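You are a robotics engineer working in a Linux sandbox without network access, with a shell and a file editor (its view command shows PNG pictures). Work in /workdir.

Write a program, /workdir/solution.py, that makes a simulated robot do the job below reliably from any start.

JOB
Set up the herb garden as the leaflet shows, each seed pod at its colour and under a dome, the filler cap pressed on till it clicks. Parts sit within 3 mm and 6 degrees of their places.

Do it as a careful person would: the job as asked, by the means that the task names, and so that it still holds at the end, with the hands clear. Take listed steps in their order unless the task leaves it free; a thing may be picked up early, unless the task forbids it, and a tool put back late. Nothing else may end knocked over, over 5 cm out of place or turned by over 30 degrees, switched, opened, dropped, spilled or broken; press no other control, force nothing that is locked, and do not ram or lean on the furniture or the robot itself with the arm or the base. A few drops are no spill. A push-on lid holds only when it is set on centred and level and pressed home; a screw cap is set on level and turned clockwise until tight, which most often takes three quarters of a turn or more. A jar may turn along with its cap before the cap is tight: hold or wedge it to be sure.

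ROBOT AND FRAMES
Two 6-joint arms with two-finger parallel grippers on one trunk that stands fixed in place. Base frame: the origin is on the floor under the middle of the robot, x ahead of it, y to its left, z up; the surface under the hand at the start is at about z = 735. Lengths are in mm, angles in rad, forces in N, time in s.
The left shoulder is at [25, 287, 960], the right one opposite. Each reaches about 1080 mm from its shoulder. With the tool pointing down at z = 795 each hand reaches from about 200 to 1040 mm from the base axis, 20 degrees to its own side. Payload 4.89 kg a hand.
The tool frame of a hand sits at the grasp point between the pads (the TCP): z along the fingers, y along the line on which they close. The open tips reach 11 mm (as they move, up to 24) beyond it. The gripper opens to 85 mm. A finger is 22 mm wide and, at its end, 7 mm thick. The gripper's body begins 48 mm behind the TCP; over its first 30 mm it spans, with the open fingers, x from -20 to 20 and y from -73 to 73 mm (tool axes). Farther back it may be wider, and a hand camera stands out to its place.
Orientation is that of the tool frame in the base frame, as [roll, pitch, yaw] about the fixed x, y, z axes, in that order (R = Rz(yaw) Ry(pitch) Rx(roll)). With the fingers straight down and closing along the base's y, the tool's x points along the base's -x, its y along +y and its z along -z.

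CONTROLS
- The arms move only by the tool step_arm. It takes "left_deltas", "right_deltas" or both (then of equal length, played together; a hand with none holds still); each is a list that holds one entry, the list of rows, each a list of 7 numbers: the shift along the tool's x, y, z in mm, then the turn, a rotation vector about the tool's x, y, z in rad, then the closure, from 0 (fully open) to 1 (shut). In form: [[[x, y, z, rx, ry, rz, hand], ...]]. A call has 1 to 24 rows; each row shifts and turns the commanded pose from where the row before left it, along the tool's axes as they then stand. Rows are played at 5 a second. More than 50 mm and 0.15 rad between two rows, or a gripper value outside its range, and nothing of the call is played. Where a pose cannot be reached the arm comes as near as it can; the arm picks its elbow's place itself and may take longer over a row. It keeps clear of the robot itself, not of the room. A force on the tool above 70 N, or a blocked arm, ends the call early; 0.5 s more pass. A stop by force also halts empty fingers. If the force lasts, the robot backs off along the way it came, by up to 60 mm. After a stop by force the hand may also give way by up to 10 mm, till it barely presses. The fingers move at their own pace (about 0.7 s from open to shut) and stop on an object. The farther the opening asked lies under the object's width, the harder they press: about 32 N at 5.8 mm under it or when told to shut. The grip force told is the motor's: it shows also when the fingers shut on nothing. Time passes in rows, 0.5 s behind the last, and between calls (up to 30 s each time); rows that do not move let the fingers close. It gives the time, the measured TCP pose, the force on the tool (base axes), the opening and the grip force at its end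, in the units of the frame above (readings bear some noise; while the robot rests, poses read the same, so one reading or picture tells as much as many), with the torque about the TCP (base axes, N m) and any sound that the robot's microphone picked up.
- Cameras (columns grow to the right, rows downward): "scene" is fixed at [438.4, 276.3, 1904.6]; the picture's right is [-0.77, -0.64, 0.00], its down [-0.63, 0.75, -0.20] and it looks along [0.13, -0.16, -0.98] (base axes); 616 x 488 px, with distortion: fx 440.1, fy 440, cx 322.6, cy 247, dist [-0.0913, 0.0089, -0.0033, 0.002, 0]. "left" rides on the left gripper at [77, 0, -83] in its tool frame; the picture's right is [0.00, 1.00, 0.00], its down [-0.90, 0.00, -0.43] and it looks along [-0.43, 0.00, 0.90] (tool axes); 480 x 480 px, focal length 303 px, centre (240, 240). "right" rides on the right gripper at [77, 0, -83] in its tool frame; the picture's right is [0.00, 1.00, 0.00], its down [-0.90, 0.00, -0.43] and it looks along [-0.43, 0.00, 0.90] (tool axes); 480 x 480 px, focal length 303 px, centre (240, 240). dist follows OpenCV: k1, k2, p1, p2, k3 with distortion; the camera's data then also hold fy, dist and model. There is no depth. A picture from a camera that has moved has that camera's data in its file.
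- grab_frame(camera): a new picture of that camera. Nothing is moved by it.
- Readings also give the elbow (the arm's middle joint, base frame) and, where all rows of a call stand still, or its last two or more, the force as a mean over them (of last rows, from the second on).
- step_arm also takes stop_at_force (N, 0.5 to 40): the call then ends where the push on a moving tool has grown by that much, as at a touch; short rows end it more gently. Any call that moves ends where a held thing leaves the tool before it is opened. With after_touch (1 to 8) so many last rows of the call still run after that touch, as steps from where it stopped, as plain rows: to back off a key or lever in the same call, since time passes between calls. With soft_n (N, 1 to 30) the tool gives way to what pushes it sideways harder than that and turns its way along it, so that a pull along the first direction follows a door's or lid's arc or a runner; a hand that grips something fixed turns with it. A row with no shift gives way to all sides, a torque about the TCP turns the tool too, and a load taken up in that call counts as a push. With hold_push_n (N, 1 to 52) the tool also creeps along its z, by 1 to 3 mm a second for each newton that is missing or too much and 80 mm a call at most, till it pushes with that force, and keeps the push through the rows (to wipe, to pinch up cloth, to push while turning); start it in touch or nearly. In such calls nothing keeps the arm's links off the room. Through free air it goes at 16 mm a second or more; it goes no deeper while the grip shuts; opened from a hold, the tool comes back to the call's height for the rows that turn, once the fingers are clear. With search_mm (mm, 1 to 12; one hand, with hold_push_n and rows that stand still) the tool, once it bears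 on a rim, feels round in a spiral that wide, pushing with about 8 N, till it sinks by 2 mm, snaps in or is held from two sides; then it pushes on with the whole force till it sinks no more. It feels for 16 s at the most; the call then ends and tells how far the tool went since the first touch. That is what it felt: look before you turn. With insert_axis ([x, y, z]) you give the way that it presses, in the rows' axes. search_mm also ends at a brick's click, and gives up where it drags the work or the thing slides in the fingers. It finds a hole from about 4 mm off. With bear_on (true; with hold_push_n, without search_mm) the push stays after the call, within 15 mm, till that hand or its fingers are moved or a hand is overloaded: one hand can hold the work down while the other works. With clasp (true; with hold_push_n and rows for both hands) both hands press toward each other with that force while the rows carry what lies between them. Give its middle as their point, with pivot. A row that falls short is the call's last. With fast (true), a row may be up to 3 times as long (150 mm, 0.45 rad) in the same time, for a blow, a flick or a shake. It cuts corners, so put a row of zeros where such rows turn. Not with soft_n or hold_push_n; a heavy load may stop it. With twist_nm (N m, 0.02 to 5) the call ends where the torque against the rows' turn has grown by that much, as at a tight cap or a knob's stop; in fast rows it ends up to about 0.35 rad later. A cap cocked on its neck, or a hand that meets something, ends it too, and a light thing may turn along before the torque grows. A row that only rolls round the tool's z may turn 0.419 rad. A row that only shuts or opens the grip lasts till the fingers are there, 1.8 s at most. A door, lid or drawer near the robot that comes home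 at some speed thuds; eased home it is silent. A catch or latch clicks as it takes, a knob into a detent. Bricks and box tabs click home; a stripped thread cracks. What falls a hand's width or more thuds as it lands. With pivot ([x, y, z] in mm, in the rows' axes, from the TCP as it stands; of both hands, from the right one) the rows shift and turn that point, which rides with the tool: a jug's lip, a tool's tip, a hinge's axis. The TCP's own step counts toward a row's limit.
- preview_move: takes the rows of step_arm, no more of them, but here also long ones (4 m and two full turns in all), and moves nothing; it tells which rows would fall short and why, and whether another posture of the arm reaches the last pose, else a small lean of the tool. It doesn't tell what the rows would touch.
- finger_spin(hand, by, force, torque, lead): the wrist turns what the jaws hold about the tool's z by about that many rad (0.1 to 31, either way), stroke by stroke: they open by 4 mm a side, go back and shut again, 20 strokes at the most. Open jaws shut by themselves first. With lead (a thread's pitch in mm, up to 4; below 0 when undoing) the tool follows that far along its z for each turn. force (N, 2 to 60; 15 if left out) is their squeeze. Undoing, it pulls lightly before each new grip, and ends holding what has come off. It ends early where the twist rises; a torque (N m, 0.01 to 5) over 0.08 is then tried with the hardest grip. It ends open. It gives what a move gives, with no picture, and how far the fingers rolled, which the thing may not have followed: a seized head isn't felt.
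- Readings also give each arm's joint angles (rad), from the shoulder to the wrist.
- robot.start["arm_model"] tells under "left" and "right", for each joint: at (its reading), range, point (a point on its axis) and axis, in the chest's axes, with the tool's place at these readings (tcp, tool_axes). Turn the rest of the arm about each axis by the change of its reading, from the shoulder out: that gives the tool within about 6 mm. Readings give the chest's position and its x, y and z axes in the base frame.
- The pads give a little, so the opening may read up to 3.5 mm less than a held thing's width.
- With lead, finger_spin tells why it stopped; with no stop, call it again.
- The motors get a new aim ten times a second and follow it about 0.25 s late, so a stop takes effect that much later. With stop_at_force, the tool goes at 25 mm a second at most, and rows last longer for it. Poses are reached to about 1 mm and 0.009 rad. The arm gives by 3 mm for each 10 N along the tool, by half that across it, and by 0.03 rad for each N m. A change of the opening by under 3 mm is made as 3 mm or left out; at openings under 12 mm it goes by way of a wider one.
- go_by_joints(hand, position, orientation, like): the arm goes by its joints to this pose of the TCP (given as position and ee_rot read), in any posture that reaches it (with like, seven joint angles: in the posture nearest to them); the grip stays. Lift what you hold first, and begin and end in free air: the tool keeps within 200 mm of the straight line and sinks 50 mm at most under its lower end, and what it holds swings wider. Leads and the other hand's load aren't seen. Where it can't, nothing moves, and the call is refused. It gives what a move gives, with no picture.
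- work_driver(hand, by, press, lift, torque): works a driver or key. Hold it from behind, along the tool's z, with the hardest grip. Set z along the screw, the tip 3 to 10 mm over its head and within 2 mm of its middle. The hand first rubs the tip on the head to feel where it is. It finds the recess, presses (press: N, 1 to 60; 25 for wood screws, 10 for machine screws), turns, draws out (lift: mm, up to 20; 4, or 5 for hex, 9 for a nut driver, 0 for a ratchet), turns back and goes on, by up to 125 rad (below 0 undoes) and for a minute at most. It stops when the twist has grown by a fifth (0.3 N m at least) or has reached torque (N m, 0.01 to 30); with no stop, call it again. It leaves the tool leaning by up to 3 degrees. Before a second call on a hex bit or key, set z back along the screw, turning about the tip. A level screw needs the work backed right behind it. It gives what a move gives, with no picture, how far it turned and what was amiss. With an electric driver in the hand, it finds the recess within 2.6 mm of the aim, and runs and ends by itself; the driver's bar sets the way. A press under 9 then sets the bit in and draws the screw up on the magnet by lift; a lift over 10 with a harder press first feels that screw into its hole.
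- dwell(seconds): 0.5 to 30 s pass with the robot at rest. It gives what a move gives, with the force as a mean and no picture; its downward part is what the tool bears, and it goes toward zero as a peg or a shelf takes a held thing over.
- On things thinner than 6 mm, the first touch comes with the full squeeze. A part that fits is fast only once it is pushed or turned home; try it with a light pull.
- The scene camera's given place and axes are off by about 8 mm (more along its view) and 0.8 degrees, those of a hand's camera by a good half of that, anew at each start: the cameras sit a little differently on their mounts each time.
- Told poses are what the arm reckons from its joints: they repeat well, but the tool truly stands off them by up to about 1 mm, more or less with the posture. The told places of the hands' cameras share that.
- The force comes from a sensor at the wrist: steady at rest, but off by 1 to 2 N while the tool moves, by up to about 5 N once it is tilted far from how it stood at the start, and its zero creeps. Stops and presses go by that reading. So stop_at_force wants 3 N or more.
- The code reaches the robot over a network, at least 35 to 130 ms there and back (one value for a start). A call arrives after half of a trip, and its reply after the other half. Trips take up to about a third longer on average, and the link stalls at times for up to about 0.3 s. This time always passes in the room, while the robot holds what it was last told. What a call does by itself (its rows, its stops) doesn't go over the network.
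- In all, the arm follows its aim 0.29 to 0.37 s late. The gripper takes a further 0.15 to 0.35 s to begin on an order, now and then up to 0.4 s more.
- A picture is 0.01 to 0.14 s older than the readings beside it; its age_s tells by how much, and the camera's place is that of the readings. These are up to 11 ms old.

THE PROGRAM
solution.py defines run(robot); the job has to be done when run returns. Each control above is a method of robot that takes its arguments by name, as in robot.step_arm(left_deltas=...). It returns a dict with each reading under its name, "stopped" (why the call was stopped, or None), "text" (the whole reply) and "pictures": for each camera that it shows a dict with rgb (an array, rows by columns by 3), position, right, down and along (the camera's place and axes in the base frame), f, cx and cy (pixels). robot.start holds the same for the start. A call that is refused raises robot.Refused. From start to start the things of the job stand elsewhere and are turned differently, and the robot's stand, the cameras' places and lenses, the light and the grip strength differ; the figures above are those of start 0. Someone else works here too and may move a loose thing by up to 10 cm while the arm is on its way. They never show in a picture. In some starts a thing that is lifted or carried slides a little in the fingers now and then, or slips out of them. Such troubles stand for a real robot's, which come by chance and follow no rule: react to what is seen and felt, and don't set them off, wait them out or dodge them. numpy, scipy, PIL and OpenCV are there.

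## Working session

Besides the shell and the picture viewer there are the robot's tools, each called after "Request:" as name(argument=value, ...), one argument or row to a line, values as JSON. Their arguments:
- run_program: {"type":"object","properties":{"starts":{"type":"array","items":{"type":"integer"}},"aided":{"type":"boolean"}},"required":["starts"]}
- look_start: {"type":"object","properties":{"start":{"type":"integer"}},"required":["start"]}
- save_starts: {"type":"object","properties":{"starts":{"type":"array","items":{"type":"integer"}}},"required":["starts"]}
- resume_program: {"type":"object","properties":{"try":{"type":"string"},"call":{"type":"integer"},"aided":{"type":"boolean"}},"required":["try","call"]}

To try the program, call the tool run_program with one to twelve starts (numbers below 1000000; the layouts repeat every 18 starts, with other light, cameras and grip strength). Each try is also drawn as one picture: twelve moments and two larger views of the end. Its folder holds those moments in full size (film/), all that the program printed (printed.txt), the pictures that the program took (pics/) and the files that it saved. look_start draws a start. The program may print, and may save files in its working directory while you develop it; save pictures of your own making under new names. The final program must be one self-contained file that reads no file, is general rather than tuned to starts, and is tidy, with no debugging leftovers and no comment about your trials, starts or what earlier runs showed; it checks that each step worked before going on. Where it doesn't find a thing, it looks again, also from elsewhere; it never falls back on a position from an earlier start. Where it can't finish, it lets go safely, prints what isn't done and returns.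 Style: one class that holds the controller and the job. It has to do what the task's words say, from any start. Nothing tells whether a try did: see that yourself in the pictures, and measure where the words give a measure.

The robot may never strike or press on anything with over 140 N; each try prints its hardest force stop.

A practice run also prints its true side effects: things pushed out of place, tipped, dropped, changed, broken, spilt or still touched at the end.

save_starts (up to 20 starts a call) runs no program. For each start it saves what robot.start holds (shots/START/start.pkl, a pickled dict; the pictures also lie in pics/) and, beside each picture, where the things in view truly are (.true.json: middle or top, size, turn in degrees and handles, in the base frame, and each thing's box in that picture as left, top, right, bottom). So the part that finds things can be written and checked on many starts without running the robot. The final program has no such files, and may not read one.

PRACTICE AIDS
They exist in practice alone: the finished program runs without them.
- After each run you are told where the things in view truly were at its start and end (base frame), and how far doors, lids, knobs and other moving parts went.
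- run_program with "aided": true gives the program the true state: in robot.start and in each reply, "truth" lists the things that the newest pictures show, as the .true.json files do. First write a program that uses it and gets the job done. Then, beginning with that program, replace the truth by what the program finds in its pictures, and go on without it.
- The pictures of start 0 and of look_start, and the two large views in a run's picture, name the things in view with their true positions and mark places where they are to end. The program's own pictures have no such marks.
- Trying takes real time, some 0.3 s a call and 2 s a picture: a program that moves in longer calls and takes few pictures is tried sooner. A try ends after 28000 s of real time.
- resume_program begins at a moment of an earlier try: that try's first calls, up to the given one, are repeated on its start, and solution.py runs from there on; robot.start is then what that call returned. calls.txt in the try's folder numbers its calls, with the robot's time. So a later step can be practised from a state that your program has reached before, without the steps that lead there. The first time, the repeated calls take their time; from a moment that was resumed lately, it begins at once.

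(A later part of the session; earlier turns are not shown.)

```bash
cd /workdir; grep -n "leaflet" solution.py; sed -n 1375,1450p solution.py
```

```text
496:def leaflet_steps():
497:    """The steps in the leaflet's order: a kind of part, the step that it sits on, and where on that."""
926:        self.table, self.leaflet = 735.0, NOTHING
927:        self.steps = leaflet_steps()
1051:        return np.vstack([self.leaflet, *(placed(thing.kind.solids, thing.pose)
1068:        """Whether a finding would hang in the air, be inside something, or be a drawing on the leaflet."""
1081:                or kind is POST and distances(self.leaflet, points, 16).min() < 15
1221:        """Finds the leaflet, the trays, the tank and the parts in the survey's views."""
1223:        self.leaflet = upright_board(points[(above > 85) & (above < 330) & (norm(points[:, :2], axis=1) < 1350)], self.table)
1314:        furniture = np.vstack([BEAM, self.leaflet])
1390:        behind = self.leaflet[:, :2] + np.outer((-1, 1), self.leaflet[:, 3] * self.leaflet[:, [7, 10]]).reshape(-1, 2)
        for index in np.argsort(bounds):
            cost, hand, grasp = options[index]
            if bounds[index] + 3 >= best.cost:
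                break
            pick = stop(hand, start @ grasp.pose, grasp.width, 0)
            for end in goals if cost + pick.cost < best.cost else ():
                place = stop(hand, end @ grasp.pose, grasp.width, 1)
                if cost + pick.cost + place.cost < best.cost:
                    best = Record(cost=cost + pick.cost + place.cost, thing=thing, hand=hand, grasp=grasp,
                                  pick=pick, place=place, aside=aside, goal=end, step=None)
        return best

    def free_spots(self, thing):
        """For each way in which a thing can rest, the best place on the table to put it down for a while."""
        kind, room = thing.kind, self.room(thing)
        behind = self.leaflet[:, :2] + np.outer((-1, 1), self.leaflet[:, 3] * self.leaflet[:, [7, 10]]).reshape(-1, 2)
        hull = ConvexHull(np.vstack([room.points[::5, :2], behind]))
        spots = grid(np.arange(330, 900, 20), np.arange(-600, 600, 20), [self.table])
        solids = room.solids[room.solids[:, 2] > self.table]
        for rest in kind.lying + [frame()] * (kind is not POST):
            for yaw in range(0, 360 if tilt_of(rest) > 1 else kind.period or 1, 45):
                pose = turn('z', yaw) @ rest
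                corners = apply(pose, kind.middle + kind.size * grid((-0.5, 0.5), (-0.5, 0.5), (-0.5, -0.2, 0.2, 0.5)))
                points = (spots[:, None] + corners).reshape(-1, 3)
                on_table = (points[:, :2] @ hull.equations[:, :2].T + hull.equations[:, 2]).max(1) < 0
                space = (distances(solids, points, 70) * on_table).reshape(len(spots), -1).min(1)
                best = np.argmax(space - 0.05 * norm(spots - thing.pose[:3, 3], axis=1))
                if space[best] > 12:
                    yield frame(spots[best]) @ pose

    def plan_parking(self, thing, *without):
        """The best move of a thing to a free spot, with the cost of its move from there to its seat added."""
        seat = self.seat(next(step for step in self.steps if step.kind is thing.kind and not step.part))
        best = Record(cost=np.inf)
        for spot in self.free_spots(thing):
            move = self.plan(thing, thing.pose, spot, *without)
            if move.cost + EXTRA_MOVE < best.cost:
                move.cost += EXTRA_MOVE + min(self.plan(thing, spot, seat, *without).cost, LAST_RESORT)
                best = min(best, move, key=cost_of)
        return best

    def parts_for(self, step):
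        """The loose parts that would do for a step: for a seed pod, the one with the colour of its strip."""
        parts = [thing for thing in self.loose(step.kind) if thing.pose is not None]
        if step.kind is POD and parts:
            waiting = [other for other in self.steps if other.kind is POD and not other.part]
            likeness = np.array([[other.hue @ pod.hue for pod in parts] for other in waiting])
            parts = [parts[pod] for row, pod in zip(*linear_sum_assignment(-likeness)) if waiting[row] is step]
        return parts

    def next_move(self, step):
        """A move that does the step, or else one that prepares it: to get a better grasp or to make room."""
        seat, best = self.seat(step), Record(cost=np.inf)
        parts = sorted(self.parts_for(step), key=lambda thing: tilt_of(thing.pose))
        if self.held:
            thing = self.held.thing
            if thing in parts and thing.misses < 2:
                best = self.plan(thing, thing.pose, seat)
                best.step = step
            return best if best.cost < np.inf else self.plan_parking(thing)
        for thing in parts:
            if best.cost > ROOMY / 2:
                best = min(best, self.plan(thing, thing.pose, seat), key=cost_of)
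        best.step = step
        for thing in parts if best.cost > ROOMY else ():
            best = min(best, self.plan_parking(thing), key=cost_of)
            for other in self.located(thing):
                if other in self.loose() and distances(placed(other.kind.solids, other.pose),
                                                       apply(thing.pose, thing.kind.points), 80).min() < 80:
                    eased = self.plan(thing, thing.pose, seat, other).cost
                    if min(eased, best.cost) > LAST_RESORT:
                        eased = self.plan_parking(thing, other).cost
                    if eased + EXTRA_MOVE < best.cost:
                        move = self.plan_parking(other)
                        move.cost += eased - EXTRA_MOVE
                        best = min(best, move, key=cost_of)
```

View /workdir/runs/032_start64/film.png

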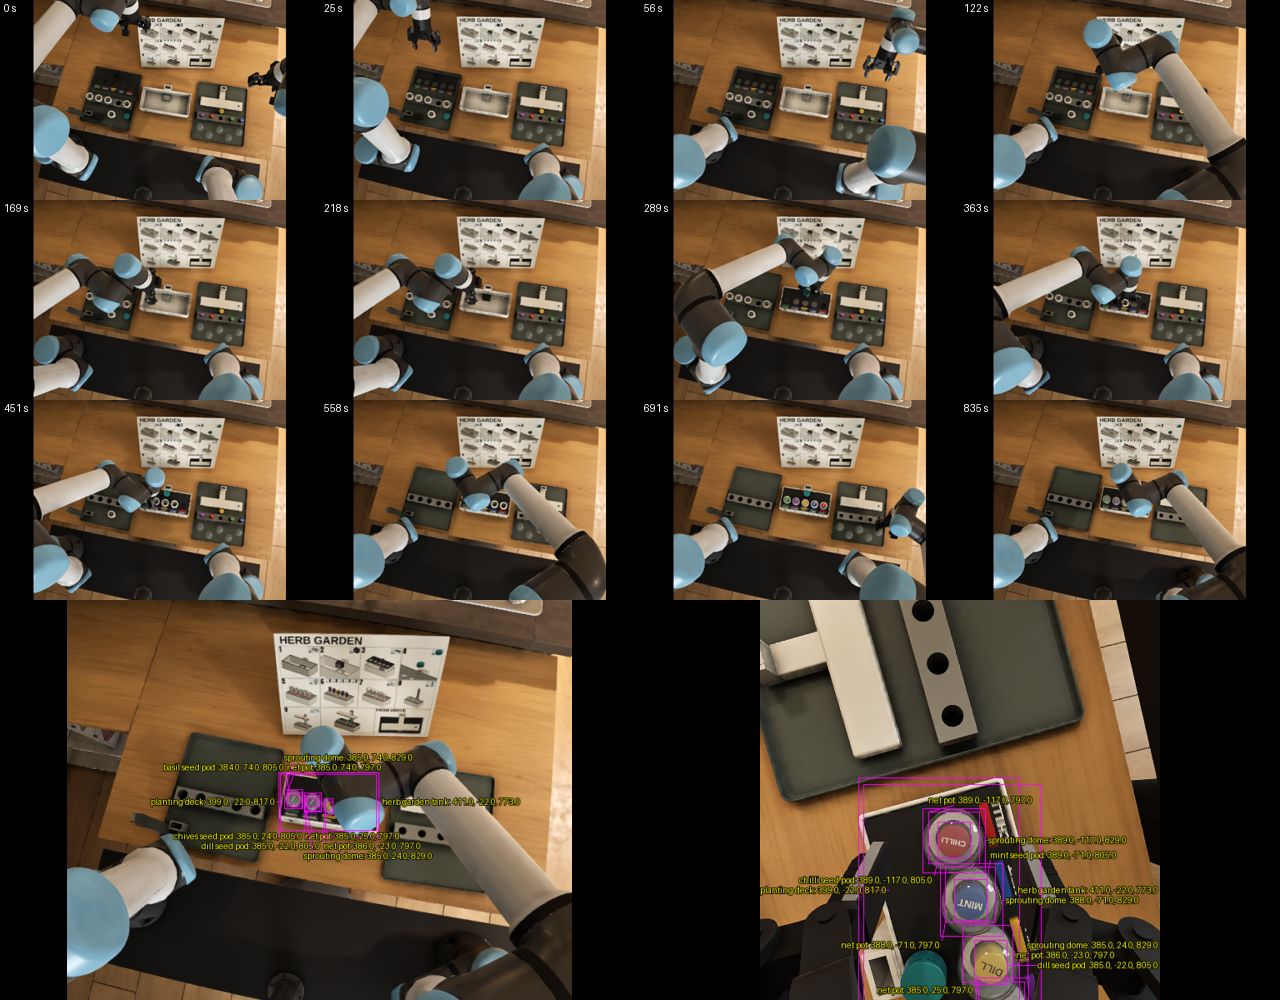

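```bash
cd /workdir; sed -n 1,560p solution.py
```

```text
"""Sets up the herb garden: pump, deck, filler cap, net pots, seed pods, domes, lamp post, lamp hood.

The hand cameras calibrate themselves on a survey of the table. Each part is found by fitting the edges
of its model to the pictures, taken by the grasp that leaves the most room at both ends of its way,
measured again in the fingers, lowered by touch and checked in its place.
"""
from contextlib import suppress
from functools import lru_cache
from itertools import combinations

import cv2
import numpy as np
from numpy.linalg import inv, norm
from scipy.optimize import least_squares, linear_sum_assignment
from scipy.spatial import ConvexHull
from scipy.spatial.transform import Rotation

UP = np.array([0.0, 0.0, 1.0])
CIRCLE = np.array([(np.cos(a), np.sin(a)) for a in np.radians(np.arange(0, 360, 10))])
HANDS, OTHER = {'left': 1, 'right': -1}, {'left': 'right', 'right': 'left'}
NOTHING = np.zeros((0, 16))


class Record:
    """A bundle of named values."""

    def __init__(self, **values):
        self.__dict__.update(values)


class Mishap(Exception):
    """A step did not work; the message says how."""


def cost_of(option):
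    return option.cost


# ---------------------------------------------------------------- poses (4 x 4 matrices, mm)

def unit(v):
    return v / (np.linalg.norm(v, axis=-1, keepdims=True) + 1e-12)


def frame(position=(0, 0, 0), axes=None):
    pose = np.eye(4)
    pose[:3, 3] = position
    if axes is not None:
        pose[:3, :3] = axes
    return pose


def turn(axis, degrees):
    return frame(axes=Rotation.from_euler(axis, degrees, degrees=True).as_matrix())


def raised(pose, height):
    return frame((0, 0, height)) @ pose


def apply(pose, points):
    return np.asarray(points, float) @ pose[:3, :3].T + pose[:3, 3]


def nudged(pose, twist, pivot):
    """The pose shifted by twist[:3] and turned by the rotation vector twist[3:] about a point."""
    axes = Rotation.from_rotvec(twist[3:]).as_matrix()
    return frame(pivot + twist[:3] - axes @ pivot, axes) @ pose


def angle_between(a, b):
    return np.degrees(np.arccos(np.clip(unit(a) @ unit(b), -1, 1)))


def tilt_of(pose):
    return angle_between(pose[:3, 2], UP)


def yaw_of(pose):
    return np.degrees(np.arctan2(pose[1, 0], pose[0, 0]))


def spacing(one, two):
    return norm(one[:3, 3] - two[:3, 3])


def middle_of(thing):
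    return apply(thing.pose, thing.kind.middle)


def tool_down(position, yaw=0, lean=0):
    """Tool pose with the fingers down and the camera facing yaw; lean swings the fingers that way."""
    return frame(position) @ turn('z', yaw) @ turn('y', 180 - lean)


def grid(*axes):
    return np.stack(np.meshgrid(*axes, indexing='ij'), -1).reshape(-1, len(axes)).astype(float)


# ---------------------------------------------------------------- shapes
# A piece is (solids, edges). A solid is a box or a cylinder: middle, half sizes, is round, nine axes' entries.
# An edge sample is a point, the normals of the two faces that meet there, and how squarely both faces
# must be seen for it to show where it is not part of the outline.
MARK, SHARP, SMOOTH = 0.0, 0.15, 1.0


def straight_edge(a, b, normal_1, normal_2, sort=SHARP):
    a, b = np.array(a, float), np.array(b, float)
    length = np.linalg.norm(b - a)
    count = int(min(length / 2.9, 8 + length / 9.7)) + 1
    return [[*(a + (b - a) * (i + 0.5) / count), *normal_1, *normal_2, sort] for i in range(count)]


def outline(x, y, width, depth, z, facing=1, outward=1, sort=SHARP):
    """Edges round a level rectangle."""
    edges = []
    for nx, ny in ((1, 0), (0, 1), (-1, 0), (0, -1)):
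        ends = [(x + (nx - s * ny) * width / 2, y + (ny + s * nx) * depth / 2, z) for s in (-1, 1)]
        edges += straight_edge(*ends, (0, 0, facing), (nx * outward, ny * outward, 0), sort)
    return edges


def solid(x, y, width, depth, low, high, is_round=False):
    return [x, y, (low + high) / 2, width / 2, depth / 2, (high - low) / 2, is_round, *np.eye(3).ravel()]


def block(x, y, width, depth, low, high):
    edges = outline(x, y, width, depth, high) + outline(x, y, width, depth, low, -1)
    for sx, sy in grid((-1, 1), (-1, 1)):
        corner = (x + sx * width / 2, y + sy * depth / 2)
        edges += straight_edge((*corner, low), (*corner, high), (sx, 0, 0), (0, sy, 0))
    return [solid(x, y, width, depth, low, high)], edges


def walls(x, y, width, depth, low, high, thickness):
    """A rectangular tube of these outer sizes."""
    solids = []
    for side in (-0.5, 0.5):
        solids += [solid(x + side * (width - thickness), y, thickness, depth, low, high),
                   solid(x, y + side * (depth - thickness), width, thickness, low, high)]
    mouth = outline(x, y, width - 2 * thickness, depth - 2 * thickness, high, outward=-1, sort=MARK)
    return solids, block(x, y, width, depth, low, high)[1] + mouth


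def hole(x, y, radius, z):
    return [], [[x + radius * c, y + radius * s, z, 0, 0, 1, -c, -s, 0, MARK] for c, s in CIRCLE]


def lathe(x, y, profile):
    """A solid of revolution from (radius, height) pairs, listed from the foot up."""
    profile = np.array(profile, float)
    steps = np.diff(profile, axis=0)
    normals = np.vstack([(0, -1), unit(np.c_[steps[:, 1], -steps[:, 0]]), (0, 1)])
    solids, edges = [], []
    for (radius, z), below, above in zip(profile, normals, normals[1:]):
        edges += [[*((x, y) + radius * out), z, *(below[0] * out), below[1], *(above[0] * out), above[1],
                   SHARP if below @ above < 0.5 else SMOOTH] for out in CIRCLE]
    for (r0, z0), (r1, z1), (across, up) in zip(profile, profile[1:], normals[1:]):
        if z1 > z0:
            solids.append(solid(x, y, 2 * min(r0, r1), 2 * min(r0, r1), z0, z1, True))
            for one, two in zip(CIRCLE, np.roll(CIRCLE, 1, axis=0)):
                out = unit(one + two)
                edges += straight_edge((*((x, y) + r0 * out), z0), (*((x, y) + r1 * out), z1),
                                       (*(across * one), up), (*(across * two), up), SMOOTH)
    return solids, edges


def shape(pieces, clear=False, **traits):
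    """A rigid body made of these pieces; clear tells whether one sees through it."""
    solids = np.array([row for piece in pieces for row in piece[0]], float).reshape(-1, 16)
    edges = np.array([row for piece in pieces for row in piece[1]], float)
    low, high = edges[:, :3].min(0), edges[:, :3].max(0)
    points = edges[np.unique(np.round(edges[:, :3] / 4), axis=0, return_index=True)[1], :3]
    return Record(solids=solids, edges=edges, points=points, middle=(low + high) / 2, size=high - low, clear=clear,
                  **traits)


def with_edges(kind, edges, **changes):
    return Record(**vars(kind) | changes | {'edges': edges})


def placed(solids, pose):
    axes = pose[:3, :3] @ solids[:, 7:].reshape(-1, 3, 3)
    return np.c_[apply(pose, solids[:, :3]), solids[:, 3:7], axes.reshape(-1, 9)]


def grown(solids, margin):
    return np.c_[solids[:, :3], solids[:, 3:6] + margin, solids[:, 6:]]


def as_piece(kind, pose):
    """A shape in this pose, as a piece of a larger one."""
    edges, axes = kind.edges, pose[:3, :3].T
    return placed(kind.solids, pose), np.c_[apply(pose, edges[:, :3]), edges[:, 3:6] @ axes, edges[:, 6:9] @ axes, edges[:, 9]]


def in_solid_axes(solids, points):
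    return (points[None] - solids[:, None, :3]) @ solids[:, 7:].reshape(-1, 3, 3)


def gaps(solids, points):
    """Signed distance of each of the placed solids (rows) from each of the points (columns)."""
    local = np.abs(in_solid_axes(solids, points))
    is_round = solids[:, 6] > 0
    local[is_round, :, 0] = np.hypot(local[is_round, :, 0], local[is_round, :, 1])
    local[is_round, :, 1] = 0
    x, y, z = np.moveaxis(local - solids[:, None, 3:6], -1, 0)
    outside = np.sqrt(np.maximum(x, 0) ** 2 + np.maximum(y, 0) ** 2 + np.maximum(z, 0) ** 2)
    return outside + np.minimum(np.maximum(np.maximum(x, y), z), 0)


def nearby(solids, points, margin):
    """Those of the placed solids that may come within the margin of the points."""
    extent = (np.abs(solids[:, 7:].reshape(-1, 3, 3)) @ solids[:, 3:6, None])[..., 0] + margin
    low, high = points.min(0, initial=np.inf), points.max(0, initial=-np.inf)
    return solids[((solids[:, :3] + extent > low) & (solids[:, :3] - extent < high)).all(1)]


def distances(solids, points, limit):
    """Signed distance of each point from the nearest of the placed solids, up to a limit."""
    return gaps(nearby(solids, points, limit), points).min(0, initial=limit)


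def hidden(solids, points, eye):
    """Which of the points have one of the placed solids between them and the eye."""
    if not len(solids) or not len(points):
        return np.zeros(len(points), bool)
    start = in_solid_axes(solids, points)
    way = in_solid_axes(solids, eye[None]) - start + 1e-9
    half = solids[:, None, 3:6] - 0.3
    crossings = np.stack([(-half - start) / way, (half - start) / way])
    enter, leave = crossings.min(0).max(-1), crossings.max(0).min(-1)
    a = (way[..., :2] ** 2).sum(-1)
    b = (way[..., :2] * start[..., :2]).sum(-1)
    root = np.sqrt(np.maximum(b * b - a * ((start[..., :2] ** 2).sum(-1) - half[..., 0] ** 2), 0))
    is_round = solids[:, 6:7] > 0
    enter = np.where(is_round, np.maximum(enter, (-b - root) / a), enter)
    leave = np.where(is_round, np.minimum(leave, (-b + root) / a), leave)
    return (np.maximum(enter, 0) < np.minimum(leave, 1)).any(0)


# ---------------------------------------------------------------- the robot
WIDE_OPEN = 85
ROOMY, EXTRA_MOVE, LAST_RESORT = 36, 15, 1000
SHOULDER = np.array([60, 420, 960])
CAMERA = frame((77.3, 0.4, -83.4)) @ turn('y', -25.5) @ turn('z', 90)
CLEAR_SIGHT = np.array([-0.24, 0, 0.97])
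ALL_SIDES = ((0, 15), (90, 10), (0, -12), (0, -33), (-90, 10))
THREE_SIDES = ((0, -33), (-80, 15), (0, 10))
TABLE_TOP = np.array([solid(0, 0, 4000, 4000, -100, 0)])
BEAM = np.array([solid(0, 0, 350, 960, 600, 800)])


def tip_reach(opening):
    """How far the fingertips stand beyond the TCP: they swing forward as they close."""
    return np.sqrt(57 ** 2 - (opening / 2 - 6.3) ** 2) - 33


@lru_cache(None)
def hand_shape(opening):
    """The gripper in the tool frame. Its body and camera are drawn a little too large."""
    tip = tip_reach(opening)
    fingers = [block(0, side * (opening + inner + outer) / 2, width, outer - inner, tip - back, tip - front)
               for width, inner, outer, back, front in ((22, 0, 8, 5, 0), (22, 0, 11, 10, 5), (22, 0, 13, 40, 10),
                                                        (30, 0, 24, 46, 40), (38, -4, 33, 70, 46)) for side in (-1, 1)]
    fingers.append(block(0, 0, 40, 128 + opening / 5, -100, -48))
    body = [block(0, 0, 80, 80, -190, -90), block(70, 0, 72, 38, -130, -75), block(-43, 0, 32, 42, -130, -77)]
    return shape(fingers + body, fingers=grown(shape(fingers).solids, 1.5))


def open_pads():
    """The edges that the two wide-open finger pads show to the hand's camera, in the tool frame."""
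    pieces = []
    for side in (-1, 1):
        ends = (((11, 44.13, -25.4), (11, 44.13, 6)), ((11, 49.31, -25.4), (11, 49.31, 6)),
                ((11, 45, -26.37), (11, 48.4, -26.37)), ((11, 45, 7.73), (11, 48.4, 7.73)),
                ((-11, 42.77, -25.4), (-11, 42.77, 6)), ((-6, 42.77, 11.2), (6, 42.77, 11.2)))
        for a, b in np.array(ends) * (1, side, 1):
            sight = unit(CAMERA[:3, 3] - (a + b) / 2)
            normal = unit(np.cross(sight, b - a))
            pieces.append(([], straight_edge(a, b, normal, np.cross(unit(b - a), normal), -1)))
    return shape(pieces)


def arm(hand, tool):
    """The arm's posture at a tool pose: the wrist's links, its roll, its stretch, and the space left to the robot."""
    side, wrist = HANDS[hand], apply(tool, (0, 0, -242))
    base = SHOULDER * (1, side, 1)
    offset = wrist - base
    heading = np.arctan2(offset[1], offset[0]) + side * np.arcsin(134 / max(norm(offset[:2]), 134))
    out = np.array([np.cos(heading), np.sin(heading), 0])
    across = np.array([-out[1], out[0], 0])
    link = unit(np.cross(tool[:3, 2], across))
    offset -= 100 * link
    stretch = np.hypot(offset @ out, offset[2]) * (offset @ out > 40)
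    space = min(stretch - 205, norm(apply(tool, CAMERA[:3, 3]) - base + 180 * side * across) - 140,
                norm(wrist[:2] - base[:2] * (1, -1)) - 330)
    return Record(link=link, roll=np.arctan2(link @ tool[:3, 1], -link @ tool[:3, 0]), stretch=stretch, space=space,
                  joints=wrist - np.outer((0, 50, 100, 100, 100), link) + np.outer((0, 0, 0, 65, 130), side * across))


def leaning(tool):
    lean = angle_between(tool[:3, 2], -UP)
    return (lean / 14) ** 2 if lean < 58 else np.inf


def strain(hand, tool):
    """How awkward a tool pose is for the arm; infinite where it is out of reach."""
    posture = arm(hand, tool)
    if posture.space < 0 or posture.stretch > 808 or abs(posture.roll) > 2.93:
        return np.inf
    return leaning(tool) + (posture.roll / 2) ** 2 + ((posture.stretch - 505) / 270) ** 12


def sweep(hand, start, end, count):
    """Poses from start to end that keep clear of the robot; the wrist rolls the way round that its range allows."""
    first, last = arm(hand, start), arm(hand, end)
    poses = np.linspace(start, end, count + 1)
    for pose, (roll, space) in zip(poses, np.linspace((first.roll, first.space), (last.roll, last.space), count + 1)):
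        z = pose[:3, 2] = unit(pose[:3, 2])
        while (posture := arm(hand, pose)).space < min(space, 70) - 1:
            pose[0, 3] += 1
        x = pose[:3, 0] = -posture.link * np.cos(roll) - np.cross(z, posture.link) * np.sin(roll)
        pose[:3, 1] = np.cross(z, x)
    return poses


def rows_along(poses):
    """The shifts and turns that lead from each pose to the next."""
    steps = inv(poses[:-1]) @ poses[1:]
    return np.c_[steps[:, :3, 3], Rotation.from_matrix(steps[:, :3, :3]).as_rotvec()]


def path(hand, start, end, stride):
    """The poses after start that lead to end in rows of at most stride mm."""
    count = 1
    while True:
        poses = sweep(hand, start, end, count)
        rows = rows_along(poses)
        excess = max(norm(rows[:, :3], axis=1).max() / stride, norm(rows[:, 3:], axis=1).max() / 0.145)
        if excess <= 1:
            return poses[1:]
        count = int(count * excess) + 1


def viewpoint(hand, target, distance, yaw, lean, lowest):
    """A tool pose within reach, no lower than lowest, from which the camera has the target clear of the fingers."""
    tool = tool_down((0, 0, 0), yaw, lean)
    sight, camera = apply(tool, CLEAR_SIGHT), apply(tool, CAMERA[:3, 3])
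    distance = max(distance, (target[2] - camera[2] - lowest) / sight[2])
    tool[:3, 3] = target - distance * sight - camera
    outward = unit(np.array([max(target[0] - 60, 200), target[1] - 420 * HANDS[hand]]))
    for _ in range(40):
        posture = arm(hand, tool)
        tool[:2, 3] += 10 * outward * (int(posture.space < 30) - int(posture.stretch > 795))
    return tool


def footprint(hand, tool):
    """Points along an arm and its hand, seen from above."""
    corners = np.vstack([SHOULDER * (1, HANDS[hand], 1), arm(hand, tool).joints[::-1], (tool @ CAMERA)[:3, 3], tool[:3, 3]])
    return np.linspace(corners[:-1, :2], corners[1:, :2], 10).reshape(-1, 2)


def crowding(hand, tool, opening, room):
    """How closely the hand comes to the solids and the edge points of a room; infinite where it would touch."""
    body = hand_shape(opening)
    points = apply(tool, body.points)
    close = room.points[((room.points > points.min(0) - 12) & (room.points < points.max(0) + 12)).all(1)]
    points = points[points[:, 2] < close[:, 2].max(initial=points[:, 2].min()) + 12]
    clearances = np.r_[gaps(nearby(room.solids, points, 12), points).min(1),
                       distances(placed(body.solids, tool), close, 12).min(initial=12),
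                       distances(room.solids, arm(hand, tool).joints, 82).min() - 70,
                       distances(room.furniture, apply(tool, body.points[::9]), 32).min() - 20]
    return np.inf if clearances.min() < 0.8 else np.maximum(30 / clearances ** 2 - 0.2, 0).sum()


def side_viewpoint(holder, tool, target, lowest, room):
    """Where the free hand, clear of the other arm, sees a target across that one's line of sight; None if nowhere."""
    hand, taken, found = OTHER[holder], footprint(holder, tool), [Record(pose=None, cost=60)]
    for yaw, lean, distance in grid(ALL_ROUND, (20, 35, 50), (360, 440)):
        pose = viewpoint(hand, target, distance, yaw, lean, lowest)
        sight, own_sight = (target - (each @ CAMERA)[:3, 3] for each in (pose, tool))
        clear = norm(footprint(hand, pose)[:, None] - taken, axis=2).min() > 170
        if clear and angle_between(sight, pose[:3, :3] @ CLEAR_SIGHT) < 8:
            alike = abs(unit(sight) @ unit(own_sight)) - abs(unit(sight) @ tool[:3, 1])
            cost = strain(hand, pose) + crowding(hand, pose, WIDE_OPEN, room) + 30 * alike + norm(sight) / 15
            found.append(Record(pose=pose, cost=cost))
    return min(found, key=cost_of).pose


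# ---------------------------------------------------------------- the kit
# A part's origin lies in the middle of its underside, with z up as it is to sit.
HOLES = [(48 * i, -11.8) for i in range(-2, 3)]
STRIP = grid(np.arange(-14, 15, 2), (-41, -40, -39), [5.5])
TRAY_FLOOR, CAP_STROKE, SEATED_PROOF, PATIENCE = 4, 1.4, 0.35, 12
POD_TOP = np.array([(radius * c, radius * s, z) for radius, z in ((8.5, 60), (11.3, 53)) for c, s in CIRCLE])
ALL_ROUND, ACROSS_Y, ACROSS_X = range(0, 360, 15), (0, 180), (90, 270)
STEEP, SLANTED = (0, -12, 12, -24, 24), (0, -12, 12, -24, 24, -36, 36, -45, 45)


def grasps(spot, width, azimuths, leans=STEEP, cost=0.0):
    """Ways to hold a part that is this wide, with the fingertips reaching down to the origin of the frame spot."""
    found = []
    for azimuth, lean in grid(azimuths, leans):
        aside = np.clip(lean / 7, -6, 6)
        tips = tool_down(UP * (11 - abs(aside)) * abs(np.sin(np.radians(lean))), azimuth, lean)
        found.append(Record(pose=spot @ tips @ frame((-aside, 0, -tip_reach(width))), width=width, cost=cost))
    return found


def side_grasps(height, width, depth, faces, cost=0.0):
    """Ways to hold a part from its side, with the fingertips reaching this far past its axis."""
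    spots = [frame(UP * height) @ turn('z', face) @ turn('y', 90) @ frame(-UP * depth) for face in faces]
    return [grasp for spot in spots for grasp in grasps(spot, width, ACROSS_Y, SLANTED + (-54,), cost)]


def end_grasps(length, depth):
    """Ways to hold a lying round part between its two ends."""
    spots = [frame(UP * length / 2) @ turn('z', face) @ turn('y', 90) @ frame(-UP * depth) for face in ACROSS_Y]
    return [grasp for spot in spots for grasp in grasps(spot, length, ACROSS_X, SLANTED, 2)]


def part(name, pieces, period=360, holds=(), toppled=(), **traits):
    """A kind of thing.

    period: the turn in degrees after which it is the same again, 0 if it is round.
    toppled: the turns that lay it down. entry: how far it goes down into or over its seat.
    nests: how deep it may stand in a hole. shelves: the heights at which other things may lie on it.
    proof: the share of its edges that pictures have to show. black: whether it is darker than all round it.
    leeway, rise, slant: how far off its place its top may look, how much too high any corner, and how tilted.
    drop: how far above its seat it may be let go. squeeze: how far under its width the fingers are sent.
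    spiral: how widely its seat is felt for.
    """
    usual = dict(entry=0, nests=0, shelves=(), proof=0.4, black=False, leeway=4, rise=12, slant=6, drop=4,
                 squeeze=9, spiral=4)
    kind = shape(pieces, name=name, period=period, grasps=holds, **usual | traits)
    kind.large, kind.seated = kind.size.max() > 150, kind
    lying = [attitude @ frame(-kind.middle) for attitude in toppled]
    kind.lying = [raised(pose, -apply(pose, kind.points)[:, 2].min()) for pose in lying]
    return kind


def tray(rack_y, *fittings):
    rim = walls(0, 0, 282.4, 328.4, 0, 10.5, 5)[0], block(0, 0, 282.4, 328.4, 0, 10.5)[1]
    floor = [solid(0, 0, 274, 320, 0, TRAY_FLOOR)], []
    return part('tray', [rim, floor, block(0, rack_y, 256, 40, 4, 26), *fittings], shelves=(26,))


POST_STAND = [solid(-95, -115, 40, 24, 4, 33)], walls(-95, -115, 40, 24, 4, 33, 4.3)[1]
TRAYS = {'left': tray(-26, POST_STAND), 'right': tray(-30.5)}
TANK_FLOOR = [solid(0, 0, 255, 114.5, 0, 6)], block(0, 0, 255, 114.5, 0, 9)[1]
TANK = part('tank', [walls(0, 0, 259, 118.6, 0, 76, 2.1), walls(0, 74.4, 41, 26.4, 0, 76, 5.2),
                     walls(0, 33.2, 47.4, 37.3, 9, 16.5, 2.7), TANK_FLOOR,
                     block(124.4, 0, 6, 114, 9, 70.3), block(-124.4, 0, 6, 114, 9, 70.3)], shelves=(9,))
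PUMP = part('pump', [block(0, 0, 39.4, 29.7, 0, 33), lathe(0, 0, [(4.7, 33), (4.7, 43.5)])], 180,
            grasps(frame(UP * 20), 40, ACROSS_X, SLANTED) + grasps(frame(UP * 25), 40, ACROSS_X, cost=4)
            + grasps(frame(UP * 22), 30, ACROSS_Y, SLANTED) + grasps(frame(UP * 35), 9, ALL_ROUND, cost=25)
            + side_grasps(17, 40, 0, ACROSS_X, 4) + side_grasps(17, 30, -3, ACROSS_Y, 4),
            [turn('x', 90), turn('y', 90)], entry=8, proof=0.28, black=True)
DECK = part('deck', [block(0, 0, 250, 110, 0, 5), lathe(0, 37.2, [(13, 5), (13, 23.5)]), hole(0, 37.2, 8.8, 23.5),
                     *(hole(x, y, 15.8, 5) for x, y in HOLES),
                     *(([], outline(x, -39.8, 36.3, 7.6, 5.3, sort=MARK)) for x, _ in HOLES)], 360,
            grasps(frame((0, 37.2, 8)), 26, ACROSS_X) + grasps(frame((0, 37.2, 8)), 26, ALL_ROUND, cost=4), entry=5,
            shelves=(5.5,), proof=0.41, rise=3.7, drop=3)
# In the tank the deck's dark outline cannot be told from the dark gap round it.
DECK.seated = with_edges(DECK, DECK.edges[(np.abs(DECK.edges[:, :2]) < (124, 54)).all(1)])
CAP = part('filler cap', [lathe(0, 0, [(16.5, 0), (16.5, 13.1)])], 0, grasps(frame(UP * 3), 33, ALL_ROUND),
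           entry=10, proof=0.56)
POT = part('net pot', [lathe(0, 0, [(11.8, 0), (13.8, 20), (15.8, 39.9), (19.1, 39.9), (19.1, 52)]),
                       hole(0, 0, 13.3, 52)], 0,
           grasps(frame(UP * 42.5), 38, ALL_ROUND, SLANTED) + side_grasps(44, 38, 5, ACROSS_Y)
           + side_grasps(25, 29, 5, ACROSS_Y) + end_grasps(52, 6), [turn('y', 80)], entry=40, nests=41, proof=0.48,
           leeway=6, slant=20, drop=8, squeeze=5.5)
POD = part('seed pod', [lathe(0, 0, [(7.5, 0), (9.4, 23), (11.2, 45.7), (11.3, 45.7), (11.3, 59.9)])], 0,
           grasps(frame(UP * 50), 22, ALL_ROUND, SLANTED) + side_grasps(48, 22, 5, ACROSS_Y) + end_grasps(60, 4),
           [turn('y', 85)], entry=46, nests=48, leeway=6, slant=20, drop=8, squeeze=3)
DOME = part('dome', [lathe(0, 0, [(20.9, 0), (20.7, 20), (20, 27), (18.3, 32), (12, 35), (5, 36)])], 0,
            grasps(frame(UP * 11), 43, ALL_ROUND), entry=12, clear=True, proof=0.36, leeway=9, slant=20, drop=6,
            squeeze=4.5)
# On a pot the dome's foot cannot be told from the pot's rim.
DOME.seated = with_edges(DOME, DOME.edges[DOME.edges[:, 2] > 13])
POST = part('lamp post', [block(0, 0, 30, 14, 0, 173), block(0, 0, 22, 9.5, 173, 198)], 180,
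            grasps(frame(UP * 148), 14, ACROSS_Y, SLANTED) + grasps(frame(UP * 148), 30, ACROSS_X, SLANTED)
            + [grasp for height in (65, 95, 115, 135) for width, depth, faces, cost in
               ((30, 1, ACROSS_X, 18), (30, 5, ACROSS_X, 4), (30, 12, ACROSS_X, 2), (14, 9, ACROSS_Y, 2))
               for grasp in side_grasps(height, width, depth, faces, cost + 4 + abs(height - 95) / 20)],
            [turn('x', 90), turn('y', 90)], entry=57, nests=59, proof=0.44, leeway=7, drop=25, spiral=7)
HOOD = part('lamp hood', [walls(0, 0, 33, 21, 0, 28, 5.3), block(0, -87.2, 234, 49.2, 0, 13.3),
                          block(0, -36.5, 32.6, 52, 0, 12.6), hole(95.9, -87.2, 5.6, 13.3)], 360,
            grasps(frame((0, -44, 2)), 33, ACROSS_X, SLANTED), entry=25, shelves=(13,), proof=0.5, leeway=6)
STOCK = ((DECK, 'left'), (HOOD, 'right'), (POT, 'left'), (POD, 'right'), (CAP, 'left'), (DOME, 'right'),
         (POST, 'left'), (PUMP, 'left'))


def leaflet_steps():
    """The steps in the leaflet's order: a kind of part, the step that it sits on, and where on that."""
    def step(kind, base, *offset):
        return Record(kind=kind, base=base, offset=frame(offset), part=None, hue=np.zeros(3), tries=0)

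    deck, post = step(DECK, None, 0, 0, 70.3), step(POST, None, 0, 74.4, 19)
    pots = [step(POT, deck, *HOLES[index], -34.6) for index in (2, 1, 3, 0, 4)]
    return [step(PUMP, None, 0, 33, 9), deck, step(CAP, deck, 0, 37.2, 13.4), *pots,
            *(step(POD, pot, 0, 0, 4) for pot in pots), *(step(DOME, pot, 0, 0, 40) for pot in pots),
            post, step(HOOD, post, 0, 0, 173)]


# ---------------------------------------------------------------- pictures
# What a fit may change: each column is a twist of the size to be expected.
ANY_WAY = np.diag([5, 5, 5, 0.1, 0.1, 0.1])
UPRIGHT = ANY_WAY[:, [0, 1, 2, 5]]
SLIDING = ANY_WAY[:, [0, 1, 5]]


def without_grain(rgb):
    grain = np.median(np.abs(rgb - cv2.GaussianBlur(rgb, (0, 0), 1.5)))
    clean = cv2.fastNlMeansDenoising((64 * rgb).astype(np.uint16), h=[140 * float(grain) + 1], templateWindowSize=5,
                                     searchWindowSize=9, normType=cv2.NORM_L1)
    return clean.astype(np.float32) / 64


def edge_maps(rgb, blur):
    """A picture's gradient tensor, the slope that counts as faint in it, and the directions of its edges."""
    rgb = cv2.GaussianBlur(rgb, (0, 0), blur)
    gx, gy = cv2.Scharr(rgb, -1, 1, 0, scale=1 / 32), cv2.Scharr(rgb, -1, 0, 1, scale=1 / 32)
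    xx, xy, yy = (gx * gx).mean(2), (gx * gy).mean(2), (gy * gy).mean(2)
    faint = 1.6 * float(np.percentile(xx + yy, 35)) ** 0.5 + 0.012 * cv2.GaussianBlur(rgb.mean(2), (0, 0), 2)
    # Directions are doubled angles, so that they can be blurred and do not depend on the sign of the step.
    directions = np.dstack([xx - yy, 2 * xy]) / (xx + yy + faint ** 2)[..., None]
    return np.dstack([xx, 2 * xy, yy]), faint, cv2.GaussianBlur(directions, (0, 0), 1.0)


def make_view(rgb, told, f, centre, fingers=NOTHING):
    """A picture with its camera and its edges. fingers are the placed solids of the hand that took it."""
    rgb = np.asarray(rgb, np.float32)
    clean = without_grain(rgb)
    tensor, faint, directions = edge_maps(clean, 0.7)
    return Record(rgb=rgb, told=told, pose=told, f=f, centre=centre, fingers=fingers,
                  tensor=tensor, faint=faint, fine=directions, coarse=edge_maps(clean, 1.8)[2])


def view_of(picture, opening):
    axes = Rotation.from_matrix(np.stack([picture['right'], picture['down'], picture['along']], 1)).as_matrix()
    told = frame(picture['position'], axes)
    return make_view(picture['rgb'], told, picture['f'], np.array([picture['cx'], picture['cy']]) - 0.5,
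                     placed(hand_shape(round(opening)).fingers, told @ inv(CAMERA)))


def project(view, points):
    local = (points - view.pose[:3, 3]) @ view.pose[:3, :3]
    return view.centre + view.f * local[..., :2] / np.maximum(local[..., 2:], 1.0)


def rays(view, pixels, pose=None):
    axes = (view.pose if pose is None else pose)[:3, :3]
    flat = (pixels - view.centre) / view.f
    return unit(flat @ axes[:, :2].T + axes[:, 2])


def in_picture(view, pixels, margin=4):
```

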